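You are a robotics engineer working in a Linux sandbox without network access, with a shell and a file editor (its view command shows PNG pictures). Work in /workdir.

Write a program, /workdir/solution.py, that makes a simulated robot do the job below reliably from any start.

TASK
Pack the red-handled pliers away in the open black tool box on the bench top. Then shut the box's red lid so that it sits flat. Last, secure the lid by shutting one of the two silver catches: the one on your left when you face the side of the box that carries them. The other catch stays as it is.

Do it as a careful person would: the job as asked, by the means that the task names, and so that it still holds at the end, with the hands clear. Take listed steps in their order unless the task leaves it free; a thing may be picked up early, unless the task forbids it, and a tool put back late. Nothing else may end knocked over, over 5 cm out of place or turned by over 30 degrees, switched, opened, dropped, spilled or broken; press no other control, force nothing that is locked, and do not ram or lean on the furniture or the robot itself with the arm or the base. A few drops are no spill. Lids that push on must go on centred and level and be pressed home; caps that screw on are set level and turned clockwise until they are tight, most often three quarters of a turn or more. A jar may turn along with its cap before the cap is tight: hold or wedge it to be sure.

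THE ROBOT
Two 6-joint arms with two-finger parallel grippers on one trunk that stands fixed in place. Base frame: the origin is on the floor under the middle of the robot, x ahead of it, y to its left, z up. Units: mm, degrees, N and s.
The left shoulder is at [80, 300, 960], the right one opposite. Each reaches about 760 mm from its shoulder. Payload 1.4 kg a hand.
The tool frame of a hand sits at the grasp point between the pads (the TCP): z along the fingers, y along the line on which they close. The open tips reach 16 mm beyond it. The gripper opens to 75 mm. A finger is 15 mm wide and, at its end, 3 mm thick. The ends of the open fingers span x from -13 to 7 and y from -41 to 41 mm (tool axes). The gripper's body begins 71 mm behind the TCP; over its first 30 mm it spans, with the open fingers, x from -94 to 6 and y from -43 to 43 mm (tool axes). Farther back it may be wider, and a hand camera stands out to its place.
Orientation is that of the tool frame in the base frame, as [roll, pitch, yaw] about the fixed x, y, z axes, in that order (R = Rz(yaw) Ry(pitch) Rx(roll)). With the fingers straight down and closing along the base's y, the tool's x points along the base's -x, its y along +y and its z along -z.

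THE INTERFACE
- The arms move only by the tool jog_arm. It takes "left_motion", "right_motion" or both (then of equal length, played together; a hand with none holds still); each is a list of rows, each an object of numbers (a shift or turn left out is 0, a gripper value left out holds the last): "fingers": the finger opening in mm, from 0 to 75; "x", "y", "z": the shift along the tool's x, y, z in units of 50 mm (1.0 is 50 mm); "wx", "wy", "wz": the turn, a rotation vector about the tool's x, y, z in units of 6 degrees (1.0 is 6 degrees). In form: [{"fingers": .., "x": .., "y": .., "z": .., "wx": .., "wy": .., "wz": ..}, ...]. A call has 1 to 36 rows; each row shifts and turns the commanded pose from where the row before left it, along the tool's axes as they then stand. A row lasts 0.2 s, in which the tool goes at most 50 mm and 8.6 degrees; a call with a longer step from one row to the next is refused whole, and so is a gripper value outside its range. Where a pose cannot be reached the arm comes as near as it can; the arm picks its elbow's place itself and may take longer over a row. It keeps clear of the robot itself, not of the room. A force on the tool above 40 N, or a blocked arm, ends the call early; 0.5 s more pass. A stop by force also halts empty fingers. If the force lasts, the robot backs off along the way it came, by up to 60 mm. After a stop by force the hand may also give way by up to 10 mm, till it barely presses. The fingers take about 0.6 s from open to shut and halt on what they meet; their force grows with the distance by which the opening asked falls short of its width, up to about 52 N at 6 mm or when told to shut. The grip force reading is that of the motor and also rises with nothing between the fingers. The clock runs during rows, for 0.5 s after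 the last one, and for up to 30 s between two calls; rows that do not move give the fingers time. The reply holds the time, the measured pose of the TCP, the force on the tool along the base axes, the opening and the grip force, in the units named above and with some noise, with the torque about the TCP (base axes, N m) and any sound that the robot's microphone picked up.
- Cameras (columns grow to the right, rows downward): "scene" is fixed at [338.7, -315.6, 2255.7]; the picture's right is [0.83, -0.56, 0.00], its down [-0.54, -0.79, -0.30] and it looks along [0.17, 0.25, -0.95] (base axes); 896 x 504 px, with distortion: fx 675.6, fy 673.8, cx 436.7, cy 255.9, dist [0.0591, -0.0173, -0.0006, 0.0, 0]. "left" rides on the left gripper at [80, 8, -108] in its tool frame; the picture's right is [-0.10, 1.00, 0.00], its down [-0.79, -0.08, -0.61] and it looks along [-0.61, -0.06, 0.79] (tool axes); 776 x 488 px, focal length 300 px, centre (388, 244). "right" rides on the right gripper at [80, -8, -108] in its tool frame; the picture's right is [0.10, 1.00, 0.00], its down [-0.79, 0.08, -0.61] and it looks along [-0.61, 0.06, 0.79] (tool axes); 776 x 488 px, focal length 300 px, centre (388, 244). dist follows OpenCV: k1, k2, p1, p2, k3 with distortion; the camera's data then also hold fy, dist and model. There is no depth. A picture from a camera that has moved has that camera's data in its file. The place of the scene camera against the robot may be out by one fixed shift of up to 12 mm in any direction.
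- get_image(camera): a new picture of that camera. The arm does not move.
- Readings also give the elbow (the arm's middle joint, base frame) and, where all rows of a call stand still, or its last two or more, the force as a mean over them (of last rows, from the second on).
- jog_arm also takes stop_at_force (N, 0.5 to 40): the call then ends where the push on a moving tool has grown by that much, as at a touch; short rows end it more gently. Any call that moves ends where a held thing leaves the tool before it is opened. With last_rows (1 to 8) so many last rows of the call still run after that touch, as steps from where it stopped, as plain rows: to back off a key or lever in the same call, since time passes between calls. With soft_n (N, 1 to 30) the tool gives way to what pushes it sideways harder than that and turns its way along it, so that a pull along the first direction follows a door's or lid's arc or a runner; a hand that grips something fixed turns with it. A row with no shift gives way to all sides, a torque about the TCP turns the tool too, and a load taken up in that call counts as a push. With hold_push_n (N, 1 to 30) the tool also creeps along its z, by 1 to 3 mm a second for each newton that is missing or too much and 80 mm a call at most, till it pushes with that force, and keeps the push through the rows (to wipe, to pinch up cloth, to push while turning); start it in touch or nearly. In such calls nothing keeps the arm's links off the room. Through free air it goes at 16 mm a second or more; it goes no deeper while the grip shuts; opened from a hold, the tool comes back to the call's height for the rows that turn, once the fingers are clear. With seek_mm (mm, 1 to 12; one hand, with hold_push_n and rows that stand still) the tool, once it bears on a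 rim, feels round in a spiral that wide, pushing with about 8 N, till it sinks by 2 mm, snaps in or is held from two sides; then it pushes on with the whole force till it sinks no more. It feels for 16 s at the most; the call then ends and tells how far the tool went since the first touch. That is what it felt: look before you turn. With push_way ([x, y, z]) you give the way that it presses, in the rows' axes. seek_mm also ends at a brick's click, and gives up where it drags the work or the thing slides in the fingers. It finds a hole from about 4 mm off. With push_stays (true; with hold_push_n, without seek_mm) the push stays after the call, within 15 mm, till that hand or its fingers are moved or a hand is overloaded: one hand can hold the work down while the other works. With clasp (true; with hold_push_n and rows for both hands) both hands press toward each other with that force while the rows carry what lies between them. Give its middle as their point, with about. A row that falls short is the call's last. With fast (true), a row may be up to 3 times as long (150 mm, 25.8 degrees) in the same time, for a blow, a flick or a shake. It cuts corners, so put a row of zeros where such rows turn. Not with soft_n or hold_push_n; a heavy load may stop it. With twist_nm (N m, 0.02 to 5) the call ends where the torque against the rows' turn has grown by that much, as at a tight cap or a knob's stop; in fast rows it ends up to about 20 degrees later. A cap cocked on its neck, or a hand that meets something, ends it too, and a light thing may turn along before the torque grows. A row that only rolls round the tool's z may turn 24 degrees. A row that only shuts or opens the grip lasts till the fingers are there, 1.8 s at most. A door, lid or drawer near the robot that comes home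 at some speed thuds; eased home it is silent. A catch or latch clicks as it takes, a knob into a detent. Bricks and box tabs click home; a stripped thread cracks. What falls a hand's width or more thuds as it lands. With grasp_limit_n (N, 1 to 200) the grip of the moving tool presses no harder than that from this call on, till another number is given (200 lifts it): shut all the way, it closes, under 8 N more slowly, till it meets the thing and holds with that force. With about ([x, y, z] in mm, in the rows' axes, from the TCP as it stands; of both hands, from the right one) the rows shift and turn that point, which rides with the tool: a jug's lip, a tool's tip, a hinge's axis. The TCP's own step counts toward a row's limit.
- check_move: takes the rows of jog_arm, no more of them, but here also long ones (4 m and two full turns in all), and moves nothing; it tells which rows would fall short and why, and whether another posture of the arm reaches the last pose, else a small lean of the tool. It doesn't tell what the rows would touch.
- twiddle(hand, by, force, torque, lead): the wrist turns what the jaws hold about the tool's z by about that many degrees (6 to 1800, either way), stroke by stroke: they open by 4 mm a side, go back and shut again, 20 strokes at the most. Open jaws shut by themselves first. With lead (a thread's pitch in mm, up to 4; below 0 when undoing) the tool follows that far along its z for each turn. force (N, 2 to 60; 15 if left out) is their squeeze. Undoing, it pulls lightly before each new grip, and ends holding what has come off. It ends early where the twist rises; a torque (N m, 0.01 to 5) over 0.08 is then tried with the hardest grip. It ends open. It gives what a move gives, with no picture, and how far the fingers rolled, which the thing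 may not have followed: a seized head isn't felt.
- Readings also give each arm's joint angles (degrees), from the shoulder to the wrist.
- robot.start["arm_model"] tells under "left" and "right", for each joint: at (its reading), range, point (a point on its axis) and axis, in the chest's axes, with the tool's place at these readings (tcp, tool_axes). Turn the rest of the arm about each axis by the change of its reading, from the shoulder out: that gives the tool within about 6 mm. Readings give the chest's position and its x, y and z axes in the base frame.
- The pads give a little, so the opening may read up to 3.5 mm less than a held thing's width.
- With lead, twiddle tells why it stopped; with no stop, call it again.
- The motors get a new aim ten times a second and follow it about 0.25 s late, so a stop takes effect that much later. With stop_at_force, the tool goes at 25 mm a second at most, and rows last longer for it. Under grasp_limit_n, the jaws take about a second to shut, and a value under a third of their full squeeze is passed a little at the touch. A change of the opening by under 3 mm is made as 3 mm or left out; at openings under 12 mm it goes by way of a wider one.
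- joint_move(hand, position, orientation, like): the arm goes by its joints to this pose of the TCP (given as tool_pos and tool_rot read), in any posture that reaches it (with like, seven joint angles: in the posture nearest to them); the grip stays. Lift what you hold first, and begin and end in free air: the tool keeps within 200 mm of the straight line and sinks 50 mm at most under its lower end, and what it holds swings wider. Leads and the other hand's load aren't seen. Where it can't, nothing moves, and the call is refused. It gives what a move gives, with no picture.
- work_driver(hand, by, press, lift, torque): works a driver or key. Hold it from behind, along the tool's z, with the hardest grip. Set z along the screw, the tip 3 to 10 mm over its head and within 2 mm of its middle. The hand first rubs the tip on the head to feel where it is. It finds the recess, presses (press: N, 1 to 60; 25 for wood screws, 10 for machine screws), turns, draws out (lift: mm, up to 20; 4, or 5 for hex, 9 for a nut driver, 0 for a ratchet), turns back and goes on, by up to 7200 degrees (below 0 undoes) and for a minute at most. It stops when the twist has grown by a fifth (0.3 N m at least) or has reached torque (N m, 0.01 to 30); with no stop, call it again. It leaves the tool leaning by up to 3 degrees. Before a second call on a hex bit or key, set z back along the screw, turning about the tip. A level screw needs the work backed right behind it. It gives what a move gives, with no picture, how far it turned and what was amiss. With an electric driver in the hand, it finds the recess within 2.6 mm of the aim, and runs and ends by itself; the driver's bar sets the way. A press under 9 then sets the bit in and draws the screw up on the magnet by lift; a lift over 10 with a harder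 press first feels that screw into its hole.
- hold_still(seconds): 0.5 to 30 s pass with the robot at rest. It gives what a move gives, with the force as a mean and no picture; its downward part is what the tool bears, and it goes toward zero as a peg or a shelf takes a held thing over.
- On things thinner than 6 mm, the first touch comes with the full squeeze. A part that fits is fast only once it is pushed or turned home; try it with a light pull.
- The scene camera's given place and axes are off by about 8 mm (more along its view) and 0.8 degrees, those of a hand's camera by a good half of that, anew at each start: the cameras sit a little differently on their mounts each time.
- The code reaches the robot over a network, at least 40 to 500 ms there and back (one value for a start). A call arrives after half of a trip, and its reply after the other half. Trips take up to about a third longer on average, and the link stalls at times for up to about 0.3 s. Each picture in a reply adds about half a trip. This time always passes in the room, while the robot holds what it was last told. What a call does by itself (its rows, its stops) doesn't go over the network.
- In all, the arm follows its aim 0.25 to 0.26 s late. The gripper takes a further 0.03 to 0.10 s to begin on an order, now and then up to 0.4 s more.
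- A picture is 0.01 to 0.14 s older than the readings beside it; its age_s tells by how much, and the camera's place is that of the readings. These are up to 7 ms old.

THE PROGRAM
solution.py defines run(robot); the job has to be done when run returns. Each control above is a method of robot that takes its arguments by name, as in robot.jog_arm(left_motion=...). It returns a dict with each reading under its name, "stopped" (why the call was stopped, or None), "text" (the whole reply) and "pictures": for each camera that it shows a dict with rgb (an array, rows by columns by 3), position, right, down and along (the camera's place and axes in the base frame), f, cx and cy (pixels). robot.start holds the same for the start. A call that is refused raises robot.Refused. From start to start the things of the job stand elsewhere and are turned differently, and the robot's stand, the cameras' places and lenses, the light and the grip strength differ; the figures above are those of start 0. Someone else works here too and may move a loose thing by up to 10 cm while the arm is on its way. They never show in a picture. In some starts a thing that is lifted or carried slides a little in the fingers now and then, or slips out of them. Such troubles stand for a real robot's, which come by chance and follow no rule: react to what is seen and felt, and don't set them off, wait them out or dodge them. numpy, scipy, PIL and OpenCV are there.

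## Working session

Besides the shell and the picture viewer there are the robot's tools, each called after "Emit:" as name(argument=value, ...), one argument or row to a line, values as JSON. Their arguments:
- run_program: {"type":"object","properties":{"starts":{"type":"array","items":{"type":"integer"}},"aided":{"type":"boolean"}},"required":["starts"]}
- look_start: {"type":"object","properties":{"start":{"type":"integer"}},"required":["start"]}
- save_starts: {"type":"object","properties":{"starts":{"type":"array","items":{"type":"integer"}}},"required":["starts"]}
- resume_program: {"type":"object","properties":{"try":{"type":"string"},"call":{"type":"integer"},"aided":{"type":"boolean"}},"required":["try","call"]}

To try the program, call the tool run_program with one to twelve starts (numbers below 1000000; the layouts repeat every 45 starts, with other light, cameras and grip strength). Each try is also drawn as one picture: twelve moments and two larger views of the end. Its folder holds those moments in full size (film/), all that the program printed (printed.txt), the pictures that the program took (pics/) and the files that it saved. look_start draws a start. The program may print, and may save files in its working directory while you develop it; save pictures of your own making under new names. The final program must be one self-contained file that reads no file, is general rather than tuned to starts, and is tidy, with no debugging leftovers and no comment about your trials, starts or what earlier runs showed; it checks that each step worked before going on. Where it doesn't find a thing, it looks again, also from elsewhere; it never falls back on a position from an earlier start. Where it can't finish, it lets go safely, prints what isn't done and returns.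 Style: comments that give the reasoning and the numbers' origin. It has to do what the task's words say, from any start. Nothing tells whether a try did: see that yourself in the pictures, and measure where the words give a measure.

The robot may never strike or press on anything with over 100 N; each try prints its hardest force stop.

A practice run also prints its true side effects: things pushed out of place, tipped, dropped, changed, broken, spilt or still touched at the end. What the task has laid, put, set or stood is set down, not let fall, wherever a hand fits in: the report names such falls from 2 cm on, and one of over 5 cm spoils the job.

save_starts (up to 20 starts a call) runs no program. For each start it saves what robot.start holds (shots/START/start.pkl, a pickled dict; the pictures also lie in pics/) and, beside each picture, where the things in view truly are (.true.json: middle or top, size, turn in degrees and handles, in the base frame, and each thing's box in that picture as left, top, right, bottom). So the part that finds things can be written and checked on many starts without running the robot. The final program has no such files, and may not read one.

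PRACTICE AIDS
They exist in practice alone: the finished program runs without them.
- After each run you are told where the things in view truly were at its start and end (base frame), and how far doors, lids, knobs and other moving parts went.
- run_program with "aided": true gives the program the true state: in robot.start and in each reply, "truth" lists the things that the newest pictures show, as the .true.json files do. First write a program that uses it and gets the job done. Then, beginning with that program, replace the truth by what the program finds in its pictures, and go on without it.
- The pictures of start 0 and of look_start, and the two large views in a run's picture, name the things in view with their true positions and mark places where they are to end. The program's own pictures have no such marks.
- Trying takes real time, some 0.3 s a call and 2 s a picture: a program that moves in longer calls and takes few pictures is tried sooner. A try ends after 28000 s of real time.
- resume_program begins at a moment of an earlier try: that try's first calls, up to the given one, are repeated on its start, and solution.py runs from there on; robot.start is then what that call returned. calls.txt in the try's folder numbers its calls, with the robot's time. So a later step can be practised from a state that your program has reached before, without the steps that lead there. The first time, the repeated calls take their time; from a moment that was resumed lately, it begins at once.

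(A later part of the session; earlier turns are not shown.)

```bash
cd /workdir; cat src/1_geom.py src/3_rig.py
```

```text
"""Pack the red-handled pliers in the tool box, shut its lid and shut its left catch.

1. The scene camera finds the box roughly. Each hand's camera then views it from several sides,
   which tells how far that soft arm truly is from where its motors read it.
2. The right hand picks up the pliers, after swinging them round if it cannot close across them as they lie.
   It lays them on the box's floor, or passes them to the left hand where only that one reaches.
3. The left hand takes the lid by its near end and leads it down.
4. The left hand braces the box from behind while the right fingertips raise the catch and press it home.

Each step checks its result by sight, by the grip's width or by the catch's click, and is taken up again if it failed.
"""
import contextlib
import itertools

import cv2
import numpy as np
from scipy import ndimage
from scipy.spatial.transform import Rotation


class Trouble(Exception):
    """A step cannot be finished; the text says what is wrong."""


# ---------------------------------------------------------------- geometry
# Poses are 4 x 4 matrices in mm, angles are degrees. All of these helpers take
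# stacks of values, so that a planner can judge thousands of poses at once.

def shift(x=0.0, y=0.0, z=0.0):
    xyz = np.stack(np.broadcast_arrays(x, y, z), -1)
    pose = np.tile(np.eye(4), xyz.shape[:-1] + (1, 1))
    pose[..., :3, 3] = xyz
    return pose


def turn(axis, degrees):
    angle = np.radians(degrees)
    j, k = {'x': (1, 2), 'y': (2, 0), 'z': (0, 1)}[axis]
    pose = np.tile(np.eye(4), np.shape(angle) + (1, 1))
    pose[..., j, j] = pose[..., k, k] = np.cos(angle)
    pose[..., k, j], pose[..., j, k] = np.sin(angle), -np.sin(angle)
    return pose


def displacement(d):
    """The pose for six numbers: a shift and a rotation vector."""
    d = np.asarray(d, float)
    pose = shift(d[..., 0], d[..., 1], d[..., 2])
    rotation = Rotation.from_rotvec(d[..., 3:].reshape(-1, 3), degrees=True)
    pose[..., :3, :3] = rotation.as_matrix().reshape(d.shape[:-1] + (3, 3))
    return pose


def difference(a, b):
    """The displacement that leads from pose a to pose b, in a's axes."""
    step = inverse(a) @ b
    return np.concatenate([step[..., :3, 3], Rotation.from_matrix(step[..., :3, :3]).as_rotvec(degrees=True)], -1)


def inverse(pose):
    return np.linalg.inv(pose)


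def carry(pose, points):
    """Points (n x 3) of a frame, as seen from outside that frame."""
    return np.asarray(points) @ np.swapaxes(pose[..., :3, :3], -1, -2) + pose[..., None, :3, 3]


def length(v):
    return np.linalg.norm(v, axis=-1)


def unit(v):
    return v / (length(v)[..., None] + 1e-9)


def least(*values):
    return np.min(np.broadcast_arrays(*values), axis=0)


def slopes(function, x, step=0.05):
    """Numerical derivatives of a function, one for each entry of x, in the last axis."""
    base = function(x)
    return np.stack([(function(x + e) - base) / step for e in np.eye(len(x)) * step], -1)


def maximise(score, low, high, count=250, rounds=10):
    """Search a box of parameters: sample it, then resample ever closer round the best."""
    rng = np.random.default_rng(0)
    low, high = np.array(low, float), np.array(high, float)
    x = np.vstack([(low + high) / 2, rng.uniform(low, high, (count * 5, len(low)))])
    value = np.concatenate([score(part) for part in np.array_split(x, 5)])
    for i in range(rounds):
        best = np.argsort(-value)[:16]
        spread = 0.12 * 0.7 ** i * (high - low) * rng.normal(size=(count, len(low)))
        new = np.clip(x[rng.choice(best, count)] + spread, low, high)
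        x, value = np.vstack([x[best], new]), np.concatenate([value[best], score(new)])
    return x[value.argmax()], value.max()


# ---------------------------------------------------------------- the arms
# Link lengths and joint ranges are those of robot.start["arm_model"], without
# its idle third entry. The left arm is the mirror image of the right one.

SIDE = {'left': 1, 'right': -1}
OTHER = {'left': 'right', 'right': 'left'}
JOINT_LOW = np.array([-148, -88, 2, -88, 2, -118.0])
JOINT_HIGH = np.array([173, 118, 175, 88, 178, 118.0])
UPPER_ARM, FOREARM, FOREARM_ANGLE = 264.0, np.hypot(245, 60), np.degrees(np.arctan2(60, 245))
WRIST_TO_TCP = shift(44, 0, 166.3)
STIFFNESS = np.array([80, 80, 80, 10, 10, 10.0])    # N m/rad, from the joints' give under a known push
OPEN = 75.0
DOWN = turn('y', 180)                               # fingers down, camera toward the robot
TIP, TIP_RADIUS = shift(z=11), 5.0                  # the shut fingers' end, taken as a ball
WRIST_BALLS = np.array([(-58, 0, 0, 34), (-80, 0, 0, 34), (0, 0, -74, 42), (-40, 0, -45, 28)], float)
# The forearm ends in a bracket of 76 x 60 mm, whose corners stand out by 48.
FOREARM_BALLS = np.array([(-25 - 44 * i, 0, 0, radius) for i, radius in enumerate((48, 46, 38, 36, 36, 36))], float)
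# Which of an arm's balls count, where part of the hand is meant to touch something.
BEYOND_TIPS, BEYOND_FINGERS = np.r_[6:15, 21:57], np.r_[30:57]


def joint_room(q):
    """A degree counts as 3 mm; 3 degrees are kept for the joints' unknown offsets."""
    return 3 * (np.minimum(q - JOINT_LOW, JOINT_HIGH - q).min(-1) - 3)


class Arm:
    """The motion and the bulk of one arm, whose shoulder stands so many mm off its nominal place."""

    def __init__(self, hand, off=(0, 0, 0)):
        self.side = SIDE[hand]
        self.shoulder = shift(*np.add((60, 300 * self.side, 960), off))

    def links(self, q):
        """The frames of the forearm's end, the wrist and the tool for joint angles q."""
        q, s = np.moveaxis(np.asarray(q, float), -1, 0), -self.side
        forearm = (self.shoulder @ turn('z', s * q[0]) @ shift(x=20) @ turn('y', q[1])
                   @ shift(z=UPPER_ARM) @ turn('y', q[2] - 90) @ shift(245, 0, 60))
        wrist = forearm @ turn('y', q[3] + 90) @ shift(z=74)
        return forearm, wrist, wrist @ turn('x', s * (q[4] - 90)) @ turn('z', s * q[5]) @ WRIST_TO_TCP

    def tool(self, q):
        return self.links(q)[2]

    def reach(self, tool):
        """Joint angles for a tool pose, and the room left to the arm's limits (about mm; below 0: none)."""
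        s = -self.side
        wrist = inverse(self.shoulder) @ tool @ inverse(WRIST_TO_TCP)
        heading = np.degrees(np.arctan2(wrist[..., 1, 3], wrist[..., 0, 3]))
        wrist = turn('z', -heading) @ wrist
        pitch = np.arctan2(wrist[..., 0, 2], wrist[..., 2, 2])
        rest = turn('y', -np.degrees(pitch)) @ wrist
        ahead, up = wrist[..., 0, 3] - 20 - 74 * np.sin(pitch), wrist[..., 2, 3] - 74 * np.cos(pitch)
        span = np.hypot(ahead, up)
        bend = np.arccos(np.clip((span ** 2 - UPPER_ARM ** 2 - FOREARM ** 2) / (2 * UPPER_ARM * FOREARM), -1, 1))
        q2 = np.degrees(np.arctan2(ahead, up) - np.arctan2(FOREARM * np.sin(bend), UPPER_ARM + FOREARM * np.cos(bend)))
        q3 = np.degrees(bend) + FOREARM_ANGLE
        q4 = (np.degrees(pitch) - q2 - q3 + 180) % 360 - 180
        q5 = 90 + s * np.degrees(np.arctan2(-rest[..., 1, 2], rest[..., 2, 2]))
        q6 = s * np.degrees(np.arctan2(-rest[..., 0, 1], rest[..., 0, 0]))
        q = np.stack([s * heading, q2, q3, q4, q5, q6], -1)
        # In the last 2.5 mm of stretch (11 degrees of bend) the elbow's friction alone reads as a force of 40 N.
        return q, least(4 * (UPPER_ARM + FOREARM - 2.5 - span), joint_room(q))

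    def joints(self, tool):
        return self.reach(tool)[0]

    def bearing(self, place):
        """The heading from the shoulder to a place."""
        return np.degrees(np.arctan2(place[..., 1] - self.shoulder[1, 3], place[..., 0] - self.shoulder[0, 3]))

    def give(self, q, force):
        """How far beyond q the soft joints must be aimed for the TCP to push with this force."""
        here, there = self.tool(q)[..., None, :3, 3], self.tool(q[..., None, :] + 0.05 * np.eye(6))[..., :3, 3]
        return np.degrees((there - here) @ force / (1000 * np.radians(0.05)) / STIFFNESS)

    def parts(self, q, opening):
        """The arm as convex groups of balls, (centres, radii) for each, from its data sheet and its side views."""
        sections = [(13, -6, 4, 4), (0, -10, 4, 6), (-15, -22, 3, 9),
                    (-30, -40, 1, 13), (-45, -60, -2, 18), (-60, -76, -6, 24)]
        fingers = [[(x, side * (opening + thick) / 2, z, thick / 2)
                    for z, back, front, thick in sections for x in np.linspace(back, front, 2 if z > -20 else 3)]
                   for side in (-1, 1)]
        rail = [(x, y, -80, 14) for x in (-80, -44, -8) for y in (-36, 0, 36)]
        motors = [(-44, 0, z, 32) for z in (-112, -145, -178)] + [(-82, 0, -100, 16)]
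        camera = [(86, 8 * self.side, -116, 18)] + [(x, 6 * self.side, -115, 7) for x in (10, 35, 58)]
        forearm, wrist, tool = self.links(q)
        groups = [(tool, np.array(part, float)) for part in fingers + [rail, motors, camera]]
        groups += [(wrist, WRIST_BALLS), (forearm, FOREARM_BALLS)]
        return [(carry(frame, part[:, :3]), part[:, 3]) for frame, part in groups]

    def balls(self, q, opening, load=None):
        """All balls of the arm, and after them those of the pliers if it holds them in the pose load."""
        centres, radii = zip(*self.parts(q, opening), *([] if load is None else [pliers_balls(self.tool(q) @ load)]))
        return np.concatenate(centres, -2), np.concatenate(radii)

    def blocks(self, q):
        """The arm as an obstacle to the other one."""
        forearm, wrist, tool = self.links(q)
        return [(tool, (-30, -45, -30), (8, 45, 16)), (tool, (-94, -62, -100), (8, 62, -30)),
                (tool, (-76, -32, -210), (-12, 32, -100)), (tool, (0, -26, -134), (104, 26, -98)),
                (wrist, (-114, -40, -116), (42, 40, 34)), (forearm, (-290, -40, -60), (40, 40, 40))]


# ---------------------------------------------------------------- the things
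# Sizes were measured in calibrated pictures. The box's frame has its origin on the
# bench under its middle, x along the box away from the robot and y toward the hinge.

BENCH, BENCH_EDGE = 860.0, 530.0                    # its top, and the farthest that its front edge lies
BOX_FLOOR, RIM, LID_TOP = 3.0, 123.0, 178.0
HINGE, LID_OPEN = (106.0, RIM), 105.0
# The catches are on the -y side. Facing that side one looks along +y, with -x on one's left.
LEFT_CATCH, RIGHT_CATCH, CATCH_OPEN = -112.0, 112.0, 90.0


def lid_frame(angle):
    """Carries points of the shut lid to where they are at this opening angle."""
    return shift(0, *HINGE) @ turn('x', -angle) @ inverse(shift(0, *HINGE))


def catch_frame(x, angle):
    """Origin on the pivot; the plate runs 70 mm along z, with its outer face at y = -15."""
    return shift(x, -108, 91) @ turn('x', angle)


# The pliers' frame has x toward the head, y across the handles, and its origin at their middle.
PLIERS_HEIGHT = 8.0                                 # of that origin, when they lie flat
PIVOT, PLIERS_CENTRE = 46.0, 10.0                   # the x of the rivet, and of their centre of mass
PLIERS_WEIGHT = np.array([0, 0, 2.0])               # N, going by the arm's sag
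PLIERS_BALLS = np.array([(x, side * y, 0, 7) for side in (-1, 1) for x, y in
                         ((-80, 20), (-58, 21), (-36, 20), (-14, 19), (8, 15), (34, 6), (56, 5), (79, 1))], float)


def spread_out(points, spread):
    """Where points of the shut pliers are when the handles stand open by this angle."""
    x, y = points[:, 0] - PIVOT, points[:, 1]
    angle = np.radians(np.asarray(spread)[..., None] / 2) * np.sign(x * y)
    cos, sin = np.cos(angle), np.sin(angle)
    return np.stack(np.broadcast_arrays(PIVOT + x * cos - y * sin, x * sin + y * cos, points[:, 2]), -1)


def pliers_balls(pose, spread=0.0):
    return carry(pose, spread_out(PLIERS_BALLS[:, :3], spread)), PLIERS_BALLS[:, 3]


def pliers_width(x, spread=0.0):
    shut = np.interp(x, [-86, -40, -10, 12, 32, 70, 86], [53, 54, 50, 44, 24, 24, 13])
    return shut + np.abs(x - PIVOT) * np.radians(spread)


# ---------------------------------------------------------------- clearance
# An obstacle is a block: (frame, low corner, high corner).

def block_distance(points, frame, low, high):
    low, high = np.array(low, np.float32), np.array(high, np.float32)
    local = carry(inverse(frame).astype(np.float32), points)
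    x, y, z = (np.abs(local[..., i] - (low[i] + high[i]) / 2) - (high[i] - low[i]) / 2 for i in range(3))
    outside = np.sqrt(np.maximum(x, 0) ** 2 + np.maximum(y, 0) ** 2 + np.maximum(z, 0) ** 2)
    return outside + np.minimum(np.maximum(np.maximum(x, y), z), 0)


def clearance(balls, blocks, which=slice(None)):
    centres, radii = balls[0][..., which, :].astype(np.float32), balls[1][which]
    return least(*[(block_distance(centres, *block) - radii).min(-1) for block in blocks])


def gap(balls, others):
    a, b = balls[0].astype(np.float32), others[0].astype(np.float32)
    square = (a * a).sum(-1)[..., None] + (b * b).sum(-1)[..., None, :] - 2 * a @ np.swapaxes(b, -1, -2)
    return (np.sqrt(np.maximum(square, 0)) - (balls[1][:, None] + others[1]).astype(np.float32)).min((-1, -2))


def bench_block(layer=0):
    return [(np.eye(4), (470, -1200, 700), (1300, 1200, BENCH + layer))]


def room_blocks(box):
    """The robot's trunk and mast, and room kept free for what else stands on the bench."""
    base = np.eye(4)
    return [(base, (-150, -450, 0), (150, 450, 890)), (base, (-150, -60, 0), (40, 60, 2000)),
            (base, (870, -1200, BENCH), (1300, 1200, 1120)), (base, (380, 590, BENCH), (900, 1200, 1010)),
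            (base, (470, -1200, BENCH), (900, -680, 1120)), (box, (-260, 104, 0), (400, 600, 62))]


def body_blocks(box, wall=4):
    """The near end, the far end, the front and the back, each so thick from its inner face outward."""
    x, y = 196 + wall, 100 + wall
    return [(box, (-x, -y, 0), (-196, y, RIM)), (box, (196, -y, 0), (x, y, RIM)),
            (box, (-x, -y, 0), (x, -100, RIM)), (box, (-x, 100, 0), (x, y, RIM))]


def solid_box(box):
    return [(box, (-200, -104, 0), (200, 104, RIM))]


def lid_block(box, angle):
    return [(box @ lid_frame(angle), (-200, -104, RIM), (200, 104, LID_TOP))]


def lid_fittings(box, angle):
    """The carry bar, and the keepers and lip on the lid's free edge."""
    frame = box @ lid_frame(angle)
    return [(frame, (-76, -8, LID_TOP), (76, 8, 220)), (frame, (-132, -120, RIM), (132, -104, RIM + 16))]


def catch_block(box, x, angle=CATCH_OPEN):
    return [(box @ catch_frame(x, angle), (-18, -15, 0), (18, 1, 70))]


# ---------------------------------------------------------------- what the robot knows
# The fingertips lie up to 30 mm from where the motors read them, and the cameras are not quite where
# they are said to be. One Kalman filter therefore estimates, from every picture, the places of the
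# things together with the errors of the arms (joint offsets, a shifted shoulder) and of the cameras.

BOX, PLIERS, SCENE = slice(0, 3), slice(3, 6), slice(6, 12)
OFFSETS = {'left': slice(12, 18), 'right': slice(27, 33)}
SHOULDER = {'left': slice(18, 21), 'right': slice(33, 36)}
MOUNT = {'left': slice(21, 27), 'right': slice(36, 42)}
OFFSET_SPREAD = np.array([0.6, 0.5, 0.4, 2.2, 2.0, 2.2])    # adds up to the stated 2 to 6 degrees at the hand
SHOULDER_SPREAD = np.array([9, 4, 2])                       # measured with the hand cameras
MOUNT_SPREAD = np.array([4.5, 4.5, 7, 0.45, 0.45, 0.45])    # a good half of the scene camera's stated errors
SCENE_SPREAD = np.array([10, 10, 14, 0.7, 0.7, 0.7])
FRICTION = np.array([0.15, 0.42, 0.38, 0.42, 0.3, 0.27])    # a little under the degrees by which each joint trails


def lying(place, height):
    """The pose of a thing that lies at place = (x, y, yaw)."""
    place = np.asarray(place, float)
    return shift(place[..., 0], place[..., 1], height) @ turn('z', place[..., 2])


def box_pose(x):
    return lying(x[BOX], BENCH)


def tool_pose(hand, read_angles, x):
    return Arm(hand, x[SHOULDER[hand]]).tool(read_angles + x[OFFSETS[hand]])


class Belief:
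    def __init__(self, x, covariance):
        self.x, self.covariance = x, covariance

    def reset(self, part, value, spread):
        """A belief in which this part is known only so roughly, as after a thing was moved."""
        x, covariance = self.x.copy(), self.covariance.copy()
        x[part] = value
        covariance[part, :] = covariance[:, part] = 0
        covariance[part, part] = np.diag(np.square(spread))
        return Belief(x, covariance)

    def loosen(self, part, spread):
        """A belief in which this part may have drifted by so much."""
        covariance = self.covariance.copy()
        covariance[part, part] += np.diag(np.square(spread))
        return Belief(self.x, covariance)

    def observe(self, view, outline, relative, slack, width, screens=(), bend=lambda d, points: points):
        """Match an outline whose pose in the camera's frame is relative(x), give or take slack (mm, degrees).

        A seventh parameter is left to bend it. Returns the match and the belief that follows from it."""
        expected = relative(self.x)
        slope = slopes(lambda x: difference(expected, relative(x)), self.x)
        root = np.linalg.cholesky(slope @ self.covariance @ slope.T + np.diag(np.repeat(slack, 3) ** 2))
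        match = Match(view, outline, lambda d: expected @ displacement(d[..., :6] @ root.T), bend, 7, width, screens)
        gain = self.covariance @ slope.T @ np.linalg.inv(root).T
        learnt = np.eye(6) - np.linalg.inv(np.eye(7) + match.information)[:6, :6]
        return match, Belief(self.x + gain @ match.d[:6], self.covariance - gain @ learnt @ gain.T)


class Rig:
    """The robot, moved and read in true coordinates as far as the belief knows them."""

    def __init__(self, robot):
        self.robot, self.reading, self.clicked = robot, robot.start, False
        arm = np.r_[OFFSET_SPREAD, SHOULDER_SPREAD, MOUNT_SPREAD]
        self.belief = Belief(np.zeros(42), np.diag(np.r_[np.ones(6), SCENE_SPREAD, arm, arm] ** 2))
        self.mount = {hand: inverse(self.read_pose(hand)) @ given_pose(robot.start['pictures'][hand]) for hand in SIDE}
        self.command = {hand: self.read_angles(hand) for hand in SIDE}
        self.lag = {hand: np.zeros(6) for hand in SIDE}
        self.bias = {hand: np.zeros(6) for hand in SIDE}
        self.astray = {hand: False for hand in SIDE}
        self.load = {hand: None for hand in SIDE}   # the pliers' pose in the tool's frame, while it holds them

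    def read_pose(self, hand):
        pose = shift(*self.reading[hand + '_tool_pos'])
        pose[:3, :3] = Rotation.from_euler('xyz', self.reading[hand + '_tool_rot'], degrees=True).as_matrix()
        return pose

    def read_angles(self, hand):
        """From the tool's pose, which is read more finely than the joints are."""
        return Arm(hand).joints(self.read_pose(hand))

    def arm(self, hand):
        return Arm(hand, self.belief.x[SHOULDER[hand]])

    def angles(self, hand):
        return self.read_angles(hand) + self.belief.x[OFFSETS[hand]]

    def tool(self, hand):
        return self.arm(hand).tool(self.angles(hand))

    def camera(self, hand, x):
        """The hand camera's pose in the tool's frame, for the filter's state x."""
        return self.mount[hand] @ displacement(x[MOUNT[hand]])

    def distance(self, hand, tool):
        return length((self.tool(hand) - tool)[:3, 3])

    def opening(self, hand):
        return self.reading[hand + '_width']

    def holds(self, hand):
        return self.load[hand] is not None

    def picture(self, camera, hands=SIDE):
        """A new view with these hands' arms masked, and the camera's pose as a function of the filter's state."""
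        view = View(self.robot.get_image(camera=camera)['pictures'][camera])
        if camera == 'scene':
            def pose(x):
                return view.given @ displacement(x[SCENE])
        else:
            q = Arm(camera).joints(view.given @ inverse(self.mount[camera]))

            def pose(x):
                return tool_pose(camera, q, x) @ self.camera(camera, x)
        view.pose, view.pose_for = pose(self.belief.x), pose
        for hand in hands:
            parts = self.arm(hand).parts(self.angles(hand), self.opening(hand))
            for centres, radii in parts[:4] if hand == camera else parts:
                view.hide_balls(centres, radii, 6)
        if camera in SIDE:      # the fingers' square roots, which loom large so near the lens
            width = self.opening(camera) / 2 + 27
            view.hide(carry(self.tool(camera), corners((-40, -width, -72), (6, width, -62))), 6)
        return view

    def learn_mount(self, hand, views):
        """The fingers stand still in their camera's pictures, and stay dark where all else is bright at times."""
        view = View(self.robot.start['pictures'][hand])
        view.maps = np.min([view.maps] + [v.maps for v in views], 0)
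        match, belief = self.belief.observe(view, fingers_outline(self.opening(hand)),
                                            lambda x: inverse(self.camera(hand, x)), (0.4, 0.1), 2)
        if match.share > 0.8:
            self.belief = belief
        return match.share > 0.8

    def jog(self, motions, **options):
        """Play rows, given for each hand that moves; False if the robot stopped short."""
        return self.note(self.robot.jog_arm(**{hand + '_motion': rows for hand, rows in motions.items()}, **options))

    def note(self, reading):
        self.reading = reading
        self.clicked = self.clicked or 'click' in reading['text'].partition('heard:')[2]
        short = [hand for hand in SIDE if hand + ' hand out of reach' in reading['text']]
        for hand in SIDE:
            if self.opening(hand) < 9:      # the pliers are nowhere thinner than 13 mm, so they have slipped out
                self.load[hand] = None
            if reading['stopped'] or hand in short:
                self.lose_aim(hand)         # a stop leaves both aims where the tools have got to
        return not reading['stopped'] and not short

    def lose_aim(self, hand):
        self.command[hand], self.lag[hand], self.bias[hand] = self.read_angles(hand), np.zeros(6), np.zeros(6)
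        self.astray[hand] = True

    def fix_aim(self, hand):
        """Rows are steps from the aim, which a stop leaves unknown by the joints' sag. A joint move sets it anew."""
        self.lose_aim(hand)
        command = self.command[hand] + Arm(hand).give(self.angles(hand), PLIERS_WEIGHT * self.holds(hand))
        pose = Arm(hand).tool(command)
        turned = Rotation.from_matrix(pose[:3, :3]).as_euler('xyz', degrees=True)
        with contextlib.suppress(self.robot.Refused):       # as at the very end of the arm's reach
            if self.note(self.robot.joint_move(hand=hand, position=pose[:3, 3].tolist(), orientation=turned.tolist(),
                                               like=list(self.reading[hand + '_joint angles']))):
                self.command[hand], self.astray[hand] = command, False

    def grip(self, hand, opening, force=200):
        # A row that does nothing but open the fingers under load turns the aim; one with the slightest shift does not.
        rows = [{'fingers': float(opening), 'z': 0.001}] + [{}] * 5 if opening else [{'fingers': 0.0}, {}, {}]
        self.jog({hand: rows}, grasp_limit_n=force)
        return self.opening(hand)

    def aim(self, hand, commands, pace=30):
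        """Lead the motors through these joint angles at so many mm a row; False if the robot stopped short."""
        commands = np.vstack([self.command[hand], np.clip(commands, JOINT_LOW, JOINT_HIGH)])
        fine = resample(commands, np.linspace(0, 1, 20 * len(commands)))
        poses = Arm(hand).tool(fine)
        steps = difference(poses[:-1], poses[1:])
        cost = np.maximum(length(steps[:, :3]) / pace, length(steps[:, 3:]) / min(7, pace / 3))     # in rows
        cost = np.r_[0, np.cumsum(cost + 1e-9)]
        count = int(cost[-1]) + 2
        marks = np.r_[0, np.linspace(0.4 / count, 1 - 0.4 / count, count), 1] * cost[-1]    # short first and last rows
        rows = rows_through(hand, resample(fine, np.interp(marks, cost, np.linspace(0, 1, len(fine))))) + [{}]
        drift = np.sqrt(cost[-1] * pace / 500)      # the errors change a little with the posture
        self.belief = self.belief.loosen(OFFSETS[hand], 0.1 * drift * OFFSET_SPREAD).loosen(SHOULDER[hand], [drift] * 3)
        for first in range(0, len(rows), 36):
            if not self.jog({hand: rows[first:first + 36]}):
                return False
        self.command[hand] = commands[-1]
        return True

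    def squeeze(self, forces):
        """Hands that already touch something push harder by these forces, and ease off again.

        It is all one call, so that the pushes rise and fall together and none outlasts it."""
        shares = np.r_[np.linspace(0, 1, 7), 1, np.linspace(1, 0, 7)][:, None]
        bends = {hand: Arm(hand).give(self.angles(hand), force) for hand, force in forces.items()}
        return self.jog({hand: rows_through(hand, self.command[hand] + shares * bend) for hand, bend in bends.items()})

    def follow(self, hand, path, pace=30, push=(0, 0, 0)):
        """Go through these true joint angles, leading each joint by its friction; push is a force (N) at each."""
        commands, last = [], self.angles(hand)
        for q, force in zip(path, np.broadcast_to(push + PLIERS_WEIGHT * self.holds(hand), (len(path), 3))):
            self.lag[hand] = np.clip(self.lag[hand] + 3 * (q - last), -FRICTION, FRICTION)
            lead = self.bias[hand] + self.lag[hand] + Arm(hand).give(q, force)
            commands.append(q - self.belief.x[OFFSETS[hand]] + lead)
            last = q
        return self.aim(hand, commands, pace)

    def settle(self, hand, tool, tolerance=2.0):
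        """In free air, work off what the soft joints are short of the place they were last sent to."""
        for _ in range(4):
            miss = tool[:3, 3] - self.tool(hand)[:3, 3]
            if not tolerance < length(miss) < 20:       # more than that is no sag, but a stop
                break
            # The elbow sticks and then jumps by a degree, so the other joints do most of it.
            slope = slopes(lambda q: Arm(hand).tool(q)[:3, 3], self.angles(hand))
            shares = slope.T * np.array([1, 1, 0.4, 3, 3, 0])[:, None]
            step = 0.9 * shares @ np.linalg.solve(slope @ shares + np.eye(3), miss)
            lag = np.clip(self.lag[hand] + 3 * step, -FRICTION, FRICTION)
            command = self.command[hand] + step + lag - self.lag[hand]
            self.bias[hand], self.lag[hand] = self.bias[hand] + step, lag
            self.aim(hand, [command], 8)

    def line(self, hand, tool, pace=10, push=(0, 0, 0)):
        """Straight to a pose."""
        here = self.tool(hand)
        poses = here @ displacement(np.linspace(0, 1, 9)[1:, None] * difference(here, tool))
        return self.follow(hand, self.arm(hand).joints(poses), pace, push)

    def place(self, hand, tool, tolerance=2.0):
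        """Straight to a pose in free air, and exactly."""
        for _ in range(2):
            self.line(hand, tool)
            self.settle(hand, tool, tolerance)
            if self.distance(hand, tool) < 20:
                return
            self.fix_aim(hand)
        raise Trouble('the %s hand does not get to its place' % hand)


def resample(points, shares):
    return np.stack([np.interp(shares, np.linspace(0, 1, len(points)), column) for column in points.T], -1)


def rows_through(hand, commands):
    poses = Arm(hand).tool(commands)
    steps = difference(poses[:-1], poses[1:]) / (50, 50, 50, 6, 6, 6)
    return [dict(zip(('x', 'y', 'z', 'wx', 'wy', 'wz'), step.tolist())) for step in steps]
```

```bash
cd /workdir; cat src/5_moves.py src/7_lid.py src/8_run.py; cat build.sh; cat ev.sh
```

```text
# ---------------------------------------------------------------- moving about

def pointing(place, heading, tilt, roll=0.0):
    """A tool pose whose fingers lean from straight down toward a heading."""
    attitude = turn('z', heading) @ turn('y', -np.asarray(tilt)) @ DOWN @ turn('z', roll)
    return shift(*np.moveaxis(place, -1, 0)) @ attitude


def resting(hand):
    """Drawn back from the bench, out of the other arm's way and the scene camera's."""
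    return pointing(np.array([270, 340.0 * SIDE[hand], 1010]), 10 * SIDE[hand], 10)


class Mover(Sight):
    """Plans and drives collision-free moves."""

    def obstacles(self, hand):
        """All that a hand passes at a distance: flat things on the bench count as a 20 mm layer."""
        other = OTHER[hand]
        return (bench_block(20) + room_blocks(self.box) + self.box_blocks() + self.arm(other).blocks(self.angles(other))
                + ([(self.tool(other) @ self.load[other], (-88, -28, -8), (88, 28, 8))] if self.holds(other) else []))

    def balls(self, hand, q):
        return self.arm(hand).balls(q, self.opening(hand), self.load[hand])

    def over_bench(self, hand, q):
        """How far in from the bench's edge the carried pliers are, so that a slip would not take them to the floor."""
        return (self.arm(hand).tool(q) @ self.load[hand])[..., 0, 3] - BENCH_EDGE if self.holds(hand) else np.inf

    def over_box(self, hand, q):
        """How far the carried pliers would be from the box, should they swing down in the fingers."""
        if not self.holds(hand):
            return np.inf
        tool = self.arm(hand).tool(q)
        (centres, radii), grip = pliers_balls(tool @ self.load[hand]), tool[..., None, :3, 3]
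        ways = [unit(unit(centres - grip) - (0, 0, down)) for down in (0.6, 1.5, 9)]
        reach = length(centres - grip)[..., None]
        return least(*[clearance((grip + reach * way, radii), solid_box(self.box)) for way in ways])

    def route(self, hand, goal, blocks):
        """A path of joint angles: straight, or bent as little as keeps 35 mm clear (less near its ends)."""
        start, t = self.angles(hand), np.linspace(0, 1, 21)[:, None]

        def path(bends):
            aside = (1 - t) * bends[..., None, :6] + t * bends[..., None, 6:]
            return start + t * (goal - start) + 3 * t * (1 - t) * aside

        def rooms(bends):
            q = path(bends)
            return np.stack(np.broadcast_arrays(least(clearance(self.balls(hand, q), blocks), 35 + joint_room(q)),
                                                20 + self.over_bench(hand, q) / 3, 25 + self.over_box(hand, q)), -1)

        def score(bends):       # the arm's own clearance counts most
            return np.minimum((rooms(bends) - wanted).min(-2), 0) @ (1, 0.7, 0.3) - 0.06 * length(bends)

        bends = np.zeros(12)
        straight = rooms(bends)
        wanted = least(35, straight[0] - 2 + 120 * t, straight[-1] - 2 + 120 * t[::-1])
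        if (straight < wanted).any():
            reach = np.tile([50, 70, 70, 70, 50, 50], 2)
            bends, _ = maximise(score, -reach, reach, 120, 12)
            if (rooms(bends) < np.minimum(wanted - 2, 15))[:, :2].any():
                raise Trouble('the %s arm has no clear way' % hand)
        return path(bends)

    def travel(self, hand, tool, pace=35):
        """Through free air to a pose. A slip in either hand stops the robot, but is no reason not to go on."""
        for _ in range(3):
            if self.astray[hand]:
                self.fix_aim(hand)
            self.bias[hand] = np.zeros(6)
            path = self.route(hand, self.arm(hand).joints(tool), self.obstacles(hand))
            self.follow(hand, path[1:], pace)
            if self.distance(hand, tool) < 25:
                return
            if self.reading['stopped'] and 'left the tool' not in self.reading['stopped']:
                break
            self.lose_aim(hand)
        raise Trouble('the %s arm was stopped on its way' % hand)

    def parked(self, hand):
        return self.distance(hand, resting(hand)) < 40

    def park(self, hand):
        if not self.parked(hand) and not self.holds(hand):
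            self.travel(hand, resting(hand))

    def lift_off(self, hand):
        """Ease a push, then draw the fingers back along themselves."""
        clear = self.tool(hand) @ shift(z=-50)
        for _ in range(3):      # the robot stops once if it takes the lid for a held thing that slips
            if self.follow(hand, [self.angles(hand)], 12) and self.line(hand, clear):
                break

    def face(self, hand, target, eye, roll=0.0):
        """Bring the hand's camera as near to eye as is safe, so that a point shows above the fingers in its picture."""
        arm, blocks = self.arm(hand), self.obstacles(hand)

        def score(q):
            camera = arm.tool(q) @ self.mount[hand]
            sight = unit(carry(inverse(camera), [target])[..., 0, :])
            room = clearance(self.balls(hand, q), blocks)
            return (4 * np.minimum(room - 50, 0) - length(camera[..., :3, 3] - eye)
                    - 400 * length(sight - unit(np.array([0, -0.36, 1]))) - 0.5 * np.abs(q[..., 5] - roll))

        q, _ = maximise(score, (-60, -30, 35, -70, 25, -100), (75, 90, 150, 75, 155, 100), 150)
        self.travel(hand, arm.tool(q))

    def view_from(self, hand, target, eye, roll=0.0):
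        self.face(hand, target, eye, roll)
        return self.look(hand)

    def find_box(self):
        self.look('scene')
        for hand in SIDE:       # a wrist may start right beside the open lid, so it draws back more than it rises
            self.line(hand, shift(x=-70, z=40) @ self.tool(hand), 25)
        for _ in range(3):
            if self.look('scene').has_box:
                return
            for hand in SIDE:
                self.line(hand, resting(hand), 25)
                if self.look(hand).has_box:
                    return
        raise Trouble('the tool box was not found')

    def survey(self):
        """Look the scene over afresh, with both arms out of the picture."""
        for hand in SIDE:
            self.park(hand)
        self.belief = self.belief.loosen(BOX, (8, 8, 2))
        return self.look('scene')

    def calibrate(self, hand):
        """Views of the box from several sides, with the wrist turned differently, give the arm's errors."""
        self.grip(hand, OPEN)
        middle, side = carry(self.box, [(-40, 40, 110)])[0], SIDE[hand]
        eyes = [(340, 260 * side, 1200), (400, middle[1] + 80 * side, 1260), (480, middle[1] + 400 * side, 1180)]
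        before, views = self.belief, []
        for round_ in range(3):
            views += [self.view_from(hand, middle, np.add(eye, (-40 * round_, 0, 40 * round_)), roll * (-1) ** round_)
                      for eye, roll in zip(eyes, (0, 40, -40))]
            # Go through them again, the clearest first, so that no doubtful one misleads the rest.
            self.belief = before
            mounted, left = self.learn_mount(hand, views), list(views)
            while left:
                tries = [self.match_box(view, self.belief) + (view,) for view in left]
                match, belief, view = max(tries, key=lambda t: t[0].found * t[0].share ** 3)
                if match.found < 40 or match.share < 0.6:
                    break
                self.belief = belief
                left.remove(view)
            if len(views) - len(left) >= 3 and (mounted or round_ == 2):
                return
        raise Trouble("the %s hand's camera does not find the tool box" % hand)


# ---------------------------------------------------------------- the lid

LID_DEPTH, RAMP = LID_TOP - RIM, 23.0       # on a steeper ramp the lid slides off by itself


def lid_grip(box, plan, angle, back=0.0, ramp=0.0, opening=LID_DEPTH):
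    """The tool astride the lid's near end: one pad on its top, one under its rim, the tips 19 mm in.

    The carry bar would be out of reach when the box is turned to the right."""
    y, first, last = np.moveaxis(plan, -1, 0)
    swing = last + (first - last) * angle / LID_OPEN
    return (box @ lid_frame(angle) @ shift(-199, y, RIM) @ turn('y', ramp) @ shift(3 - back, 0, opening / 2)
            @ turn('z', swing) @ turn('y', 90) @ turn('z', 90))


def plan_lid(arm, box):
    others = bench_block(20) + room_blocks(box) + catch_block(box, LEFT_CATCH)

    def score(plan):
        rooms = []
        for angle, *rest in [(LID_OPEN, 55), (LID_OPEN,), (80,), (55,), (25,), (5, 0, RAMP, OPEN), (5, 45, RAMP, OPEN)]:
            q, room = arm.reach(lid_grip(box, plan, angle, *rest))
            balls = arm.balls(q, OPEN)
            rooms += [room, clearance(balls, others),
                      clearance(balls, lid_block(box, angle) + body_blocks(box), BEYOND_FINGERS)]
        return np.minimum(least(*rooms), 35) - 0.1 * np.abs(plan[:, 1:]).sum(1) - 0.05 * np.abs(plan[:, 0] + 50)

    return maximise(score, (-65, -40, -40), (-10, 40, 40), 150)[0]


def take_lid(arms):
    plan = plan_lid(arms.arm('left'), arms.box)
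    arms.grip('left', OPEN)
    arms.travel('left', lid_grip(arms.box, plan, LID_OPEN, 55))
    if not arms.box_stayed('left'):
        raise Trouble('the box was moved')
    arms.place('left', lid_grip(arms.box, plan, LID_OPEN, 35))
    arms.line('left', lid_grip(arms.box, plan, LID_OPEN))
    if abs(arms.grip('left', 0, 10) - LID_DEPTH) > 9:
        raise Trouble('the hand got no hold on the lid')
    return plan


def lid_load(box, angle):
    """The force that bears the lid at that grip, going by the arm's sag under it. It is in balance at 70 degrees."""
    return 3.2 * np.cos(np.radians(np.asarray(angle)[..., None] + 20)) * (box @ lid_frame(angle))[..., :3, 2]


def lower_lid(arms, plan):
    """Lead the lid down until the lower finger is just above the rim, and draw that finger out.

    A level pad grips so well that it would drag the box along. Pitched down, it is a ramp."""
    angles = np.linspace(LID_OPEN, 22, 17)
    path, loads = arms.arm('left').joints(lid_grip(arms.box, plan, angles)), lid_load(arms.box, angles)
    for _ in range(3):      # after a stop, on from where the hand has got to
        reached = length(path - arms.angles('left')).argmin()
        if arms.follow('left', path[reached:], 12, loads[reached:]) or arms.opening('left') < 10:
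            break
    if arms.opening('left') < 10 or length(path - arms.angles('left')).argmin() < len(path) - 3:
        raise Trouble('the lid could not be led down')
    arms.grip('left', OPEN)
    for angle in (10, 13, 16):      # the lid's weight bends the fingers down by 2 or 3 degrees of these
        arms.line('left', lid_grip(arms.box, plan, angle, 0, RAMP, OPEN), 8, lid_load(arms.box, angle))
        arms.settle('left', lid_grip(arms.box, plan, angle, 0, RAMP, OPEN), 4)
        arms.line('left', lid_grip(arms.box, plan, angle, 45, RAMP, OPEN), 8, lid_load(arms.box, angle))
        if arms.grip('left', 0, 10) < 10:       # the fingers meet: they are out
            arms.lid = 0
            return
        arms.grip('left', OPEN)
    raise Trouble('a finger does not come out from under the lid')


def see_lid(arms):
    """Find out whether the lid is shut, ajar or open, by which outline fits a close view of the box's near end."""
    arms.belief = arms.belief.loosen(BOX, (8, 8, 2))
    for eye in ((-420, 120, 330), (-380, 260, 300), (-400, 0, 400)):
        arms.view_from('left', *carry(arms.box, [(-130, 0, 120), eye]))
        if arms.fit_lid('left'):
            return arms.lid
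    raise Trouble('the lid cannot be made out')


def shut_lid(arms):
    arms.park('right')
    if see_lid(arms) == LID_OPEN:
        lower_lid(arms, take_lid(arms))
        see_lid(arms)
    if arms.lid != 0:
        raise Trouble('the lid does not lie flat')
    arms.clicked = False        # only what is heard from now on can be the catch


# ---------------------------------------------------------------- the catch
# The catch takes up to 40 N to click home, but the box slides under a few. So the left hand
# pushes back just as hard from behind, and a little downward, which adds to the bench's friction.

HOLD_WAY, SEAT_PUSH, SEAT_OPENING = np.array([0, -0.87, -0.5]), np.array([0, -2.0, -4.0]), 50.0
CATCH_TAB = 63.0        # from the pivot; the catch ends at 70
RUN_UP = 28.0           # the tab is bent outward, and a fingertip that rises any nearer would stick under it
MOST_PUSH = 34.0        # the robot stops at a reading of 40 N, and the joints' friction adds to that


def shut_box_blocks(box):
    return bench_block(20) + room_blocks(box) + body_blocks(box) + lid_block(box, 0)


def seat(box, plan):
    """The tool astride the lid's back edge, one fingertip on its top and one on its back, where neither can slip."""
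    x, slant, lean = np.moveaxis(plan, -1, 0)
    half, angle = SEAT_OPENING / 2, np.radians(slant)
    between_tips = shift(x, HINGE[0] - half * np.cos(angle), LID_TOP - half * np.sin(angle))
    return box @ between_tips @ turn('x', -slant) @ turn('y', -lean) @ DOWN @ shift(z=-16)


def plan_hold(arm, box):
    """A stiff posture for the left hand, about opposite the catch."""
    others, force = shut_box_blocks(box) + lid_fittings(box, 0), MOST_PUSH * box[:3, :3] @ HOLD_WAY

    def score(plan):
        rooms = []
        for back in (45, 0):
            q, room = arm.reach(seat(box, plan) @ shift(z=-back))
            balls = arm.balls(q, SEAT_OPENING)
            rooms += [room - 5, clearance(balls, others, BEYOND_FINGERS),
                      20 + 2 * clearance(balls, others, BEYOND_TIPS)]
        bend = arm.give(q, force)
        return least(*rooms, 15 + joint_room(q + bend), 20) - 0.5 * length(bend) - 0.1 * np.abs(plan[:, 0] - LEFT_CATCH)

    return maximise(score, (-170, 25, -20), (-100, 50, 65), 200)[0]


def hold_box(arms):
    plan = plan_hold(arms.arm('left'), arms.box)
    arms.grip('left', SEAT_OPENING)
    arms.travel('left', seat(arms.box, plan) @ shift(z=-45))
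    if not arms.box_stayed('left'):
        raise Trouble('the box was moved')
    arms.place('left', seat(arms.box, plan) @ shift(z=-10), 3)
    arms.line('left', seat(arms.box, plan), 8, arms.box[:3, :3] @ SEAT_PUSH)
    if length(difference(seat(arms.box, plan), arms.tool('left'))[1:3]) > 15:
        raise Trouble('the lid is not felt where it would lie if it were flat')


def catch_touch(box, plan, angle, depth=0.0, radius=46.0):
    """The tool with its shut fingertips on the catch's outer face, while that stands at this angle."""
    heading, tilt, roll, last_heading, last_tilt = np.moveaxis(plan, -1, 0)
    share = np.clip(angle / CATCH_OPEN, 0, 1)
    place = carry(catch_frame(LEFT_CATCH, angle), [(0, depth - 15 - TIP_RADIUS, radius)])[0]
    tip = pointing(place, last_heading + share * (heading - last_heading), last_tilt + share * (tilt - last_tilt), roll)
    return box @ tip @ inverse(TIP)


def plan_catch(arm, box, others):
    def score(plan):
        rooms = []
        for angle, depth, back in [(90, -20, 60), (90, -20, 0), (60, 0, 0), (30, 0, 0), (0, 0, 50), (0, 0, 0)]:
            q, room = arm.reach(catch_touch(box, plan, angle, depth) @ shift(z=-back))
            balls = arm.balls(q, 0)
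            rooms += [room, 10 + clearance(balls, others),
                      10 + 2 * clearance(balls, catch_block(box, LEFT_CATCH, angle), BEYOND_TIPS)]
        # The run-up to the push needs a well bent elbow: near full stretch the fingertips sag by up to 20 mm.
        elbow = arm.joints(catch_touch(box, plan, 4, -16, CATCH_TAB))[:, 2]
        bend = arm.give(q, MOST_PUSH * box[:3, 1])
        square_on = catch_touch(box, plan, 0)[:, :3, 2] @ box[:3, 1]
        sidelong = np.maximum(50 - plan[:, 0], 0)       # to come in along the box's side is only for want of reach
        room = least(*rooms, 15 + joint_room(q + bend), elbow - 13, 25)
        return room + 40 * square_on - length(bend) - 0.1 * sidelong

    # The camera can stand out to either side of the hand, and the cases lie too far apart for one search.
    tries = [maximise(score, (heading, 50, roll - 90, 20, 50), (heading + 50, 95, roll + 90, 100, 95), 120)
             for heading, roll in ((50, -90), (50, 90), (15, 90))]
    return max(tries, key=lambda found: found[1])[0]


def raise_catch(arms, plan):
    """From below, the right fingertips swing the catch up against its keeper. Its pivot's friction keeps it there."""
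    arms.grip('right', 0)
    arms.travel('right', catch_touch(arms.box, plan, CATCH_OPEN, -20) @ shift(z=-60))
    arms.look('right')
    arms.line('right', catch_touch(arms.box, plan, CATCH_OPEN, -20))
    arc = np.stack([catch_touch(arms.box, plan, angle) for angle in np.linspace(CATCH_OPEN, 4, 13)])
    arms.follow('right', arms.arm('right').joints(arc), 8)
    arms.line('right', catch_touch(arms.box, plan, 4, -RUN_UP))


def press_catch(arms, plan):
    """Push on the catch's free end, harder each time, until it clicks."""
    way, touch, aim = arms.box[:3, 1], catch_touch(arms.box, plan, 4, -3, CATCH_TAB), CATCH_TAB
    for _ in range(4):      # leverage counts, so a touch that comes out low or high is made again
        arms.line('right', catch_touch(arms.box, plan, 4, -RUN_UP, aim))
        arms.line('right', catch_touch(arms.box, plan, 4, -3, aim), 5, 1.5 * way)
        miss = (touch - arms.tool('right'))[2, 3]
        if abs(miss) < 2.5:
            break
        aim += 0.8 * miss
    arms.follow('right', [arms.angles('right')], 8, 5 * way)
    for push in (15, 21, MOST_PUSH):
        if arms.clicked or arms.distance('right', touch) > 25:
            break
        if not arms.squeeze({'left': arms.box[:3, :3] @ (push * HOLD_WAY - SEAT_PUSH), 'right': (push - 5) * way}):
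            break


def shut_catch(arms):
    if not arms.clicked:
        hold_box(arms)
        others = shut_box_blocks(arms.box) + catch_block(arms.box, RIGHT_CATCH)
        plan = plan_catch(arms.arm('right'), arms.box, others + arms.arm('left').blocks(arms.angles('left')))
        raise_catch(arms, plan)
        press_catch(arms, plan)
    if not arms.clicked:
        raise Trouble('the catch did not click home')


# ---------------------------------------------------------------- the job

def get_ready(arms):
    arms.find_box()
    for hand in SIDE:
        arms.park(OTHER[hand])
        arms.calibrate(hand)


def stand_clear(arms):
    """Draw back from whatever the hands are at, the one that pushes first. A hand with the pliers keeps them."""
    for hand in ('right', 'left'):
        if not arms.parked(hand) and not arms.holds(hand):
            if arms.reading[hand + '_grip_force'] > 5 and arms.opening(hand) > 9:
                arms.grip(hand, OPEN)
            arms.lift_off(hand)
    for hand in ('right', 'left'):
        arms.park(hand)


def attempt(arms, step, *more):
    """Carry out a step; what went wrong, if anything."""
    try:
        step(arms, *more)
    except (Trouble, arms.robot.Refused) as trouble:
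        return str(trouble)


STEPS = [(get_ready, 'finding the tool box'), (pack_pliers, 'packing the pliers'),
         (shut_lid, 'shutting the lid'), (shut_catch, 'shutting the left catch')]


def run(robot):
    arms = Mover(robot)
    for i, (step, _) in enumerate(STEPS):
        for _ in range(4):      # each step takes up its work from whatever state it finds
            trouble = attempt(arms, step)
            if not trouble:
                break
            if arms.box_known:
                attempt(arms, stand_clear)
                attempt(arms, Mover.survey)
        else:
            print('Not done: %s; %s.' % (', '.join(name for _, name in STEPS[i:]), trouble))
            break
    for hand in filter(arms.holds, SIDE):
        if attempt(arms, put_back, hand) and arms.holds(hand):
            print('The %s hand still has the pliers, as it found no place to set them down.' % hand)
    if arms.box_known and attempt(arms, stand_clear):
        print('The hands are not drawn back.')
#!/bin/bash
# ./build.sh -> final solution.py ; ./build.sh dev [script] [state.pkl] -> with dev hooks
cd /workdir
cat src/*.py > solution.py
if [ "$1" = dev ]; then cat dev/hooks.py $2 >> solution.py; fi
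if [ -n "$3" ]; then echo "_STATE='$(base64 -w0 $3)'" >> solution.py; fi
python3 -m py_compile solution.py && rm -rf __pycache__ && wc -l solution.py
#!/bin/bash
# ev.sh 037 : events of all starts of a run
for r in /workdir/runs/$1_*; do echo "== $(basename $r): $(grep -h "^==" $r/dbg.txt | awk '{printf "%s ", $2}' | sed -e 's/take_lid lower_lid/LID/g' -e 's/shut_catch hold_box raise_catch press_catch/CATCH/g')"; grep -h "TROUBLE\|STOP/TEXT" $r/dbg.txt | grep -v "None \['heard: \(thud\|click\)'\]" | sed -e 's/; the commanded pose is now the measured one//' -e 's/STOP.TEXT//' | cut -c1-${2:-170} | head -${3:-8}; grep -h " pliers " $r/dbg.txt | tail -1 | cut -c1-120; done
```

```bash
cd /workdir; ./build.sh dev && time python3 dev/sim.py 31 7 2>&1 | tail -30; cat dev/hooks.py | head -80
```

```text
2017 solution.py
31 dry ok 35.9
7 dry ok 34.7
log hash a78382b2f75d19b8a36a2a63039548a7


# ======== DEV ONLY
import threading as _th,os as _os,pickle as _pk,time as _time
_t=_th.Timer(2700,lambda:(print('WATCHDOG',flush=True),_os._exit(3)));_t.daemon=True;_t.start()
np.set_printoptions(precision=1,suppress=True,linewidth=220)
def dbg(*a):
    with open('dbg.txt','a') as f: print(*a,file=f)
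def _extra(l): return [x for x in l['text'].split('\n') if x and not x.startswith(('stops so far','clock','left_','right_','chest','left joints','right joints','stopped'))]
class _Count:
    def __init__(s,r): s._r=r;s.start=r.start;s.n=0;s.truth=r.start.get('truth');s.np=0
    def __getattr__(s,k):
        f=getattr(s._r,k)
        if k=='Refused': return f
        def g(**kw):
            s.n+=1;r=f(**kw)
            if 'truth' in r and r['truth']: s.truth=r['truth']
            return r
        return g
_ri=Rig.__init__
def _init(s,robot): _ri(s,_Count(robot))
Rig.__init__=_init
_jog=Rig.jog
def jog(s,mo,**o):
    ok=_jog(s,mo,**o);l=s.reading
    if not ok or _extra(l): dbg(f"   #{s.robot.n} {list(mo)} STOP/TEXT",l['stopped'],_extra(l))
    return ok
Rig.jog=jog
_fol=Rig.follow
def follow(s,hand,path,pace=30,push=(0,0,0),**o):
    ok=_fol(s,hand,path,pace,push,**o);l=s.reading;T=s.arm(hand).tool(path[-1])
    dbg(f"   #{s.robot.n} t={l['clock']:.0f} {hand[0]} to",T[:3,3],'err',s.tool(hand)[:3,3]-T[:3,3],'dq',s.angles(hand)-path[-1],'F',l[hand+'_wrist_force'],'w',l[hand+'_width'],'' if not np.any(push) else ('push',np.round(np.reshape(push,(-1,3))[-1]).tolist()))
    return ok
Rig.follow=follow
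_gr=Rig.grip
def grip(s,hand,*a,**o):
    w=_gr(s,hand,*a,**o);dbg(f"   #{s.robot.n} grip {hand}",a,o,'->',w,s.reading[hand+'_grip_force']);return w
Rig.grip=grip
def _overlay(view,match):
    im=(255*(np.clip(view.rgb[...,::-1],0,255)/255.)**.75).astype(np.uint8);hid=view.hidden>0;im[hid]=im[hid]*.8+(40,0,0)
    if match is not None:
        P,o,k=match.visible()
        if len(P):
            P=match.bend(match.d,P);u=view.pixels(carry(match.place(match.d),P));n=unit(view.pixels(carry(match.place(match.d),P+o))-u);off,st=match.edges(u,n,k,2)
            for a,b,c in zip(u,off,st): cv2.circle(im,tuple((a*16).astype(int).tolist()),20,(0,255,0) if abs(b)<1.6 and c>.15 else (255,0,255) if c>.15 else (0,255,255),-1,cv2.LINE_AA,4)
    return im
_ms=[]
_ob=Belief.observe
def observe(s,*a,**k):
    m,b=_ob(s,*a,**k);_ms.append((m,b));return m,b
Belief.observe=observe
def _taken(s):
    t=[m for m,b in _ms if b is s.belief];return t[0] if t else (max([m for m,b in _ms],key=lambda m:m.found) if _ms else None)
_lk=Sight.look
def look(s,camera,*a,**k):
    _ms.clear();T0=s.tool(camera) if camera in SIDE else np.eye(4);B0=s.box
    v=_lk(s,camera,*a,**k);m=_taken(s);T1=s.tool(camera) if camera in SIDE else np.eye(4)
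    dbg(f" #{s.robot.n} look {camera}",v.has_box,m and (int(m.found),m.seen,m.d),'tries',len(_ms),'box',s.belief.x[BOX],'tcp-in-box moved',(inverse(s.box)@T1)[:3,3]-(inverse(B0)@T0)[:3,3],*((s.belief.x[OFFSETS[camera]],s.belief.x[SHOULDER[camera]]) if camera in SIDE else ()))
    cv2.imwrite(f'v{s.robot.n:03d}_{camera}.jpg',_overlay(v,m));return v
Sight.look=look
_fp=Sight.find_pliers
def find_pliers(s,view,*a,**k):
    _ms.clear();ok=_fp(s,view,*a,**k);m=_taken(s)
    dbg(f" #{s.robot.n} pliers",ok,m and (int(m.found),m.seen),'tries',len(_ms),s.belief.x[PLIERS],round(s.spread),[(t['centre'],t['yaw']) for t in (s.robot.truth or []) if t['name']=='pliers'])
    cv2.imwrite(f'v{s.robot.n:03d}_pliers.jpg',_overlay(view,m));return ok
Sight.find_pliers=find_pliers
_lm=Rig.learn_mount
def learn_mount(s,hand,views):
    _ms.clear();ok=_lm(s,hand,views);m=_taken(s);dbg(' mount',hand,ok,int(m.found),m.seen,s.belief.x[MOUNT[hand]]);return ok
Rig.learn_mount=learn_mount
def snap(s,*cams):
    for c in cams:
        r=s.robot.get_image(camera=c);cv2.imwrite(f'v{s.robot.n:03d}_snap_{c}.jpg',r['pictures'][c]['rgb'][...,::-1])
    dbg(f' #{s.robot.n} truth',*[f"{t['name'][-5:]}={t['now']}" if 'now' in t else f"{t['name'][-6:]}@{[round(v) for v in t['centre']]}/{t.get('yaw')}/{t.get('tilt')}" for t in (s.robot.truth or []) if 'centre' in t and 'right' not in t['name'] and ('box' in t['name'] or 'pliers' in t['name'])])
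_st=Rig.settle
def settle(s,hand,tool,*a):
    n=s.robot.n;_st(s,hand,tool,*a);dbg(f'   #{s.robot.n} settle {s.robot.n-n}x err',s.tool(hand)[:3,3]-tool[:3,3])
Rig.settle=settle
def keep(s,**extra):
    d={k:v for k,v in s.__dict__.items() if k not in('robot','belief')};d['reading']={k:v for k,v in s.reading.items() if k!='pictures'}
real	1m11.210s
user	1m10.682s
sys	0m0.553s
```

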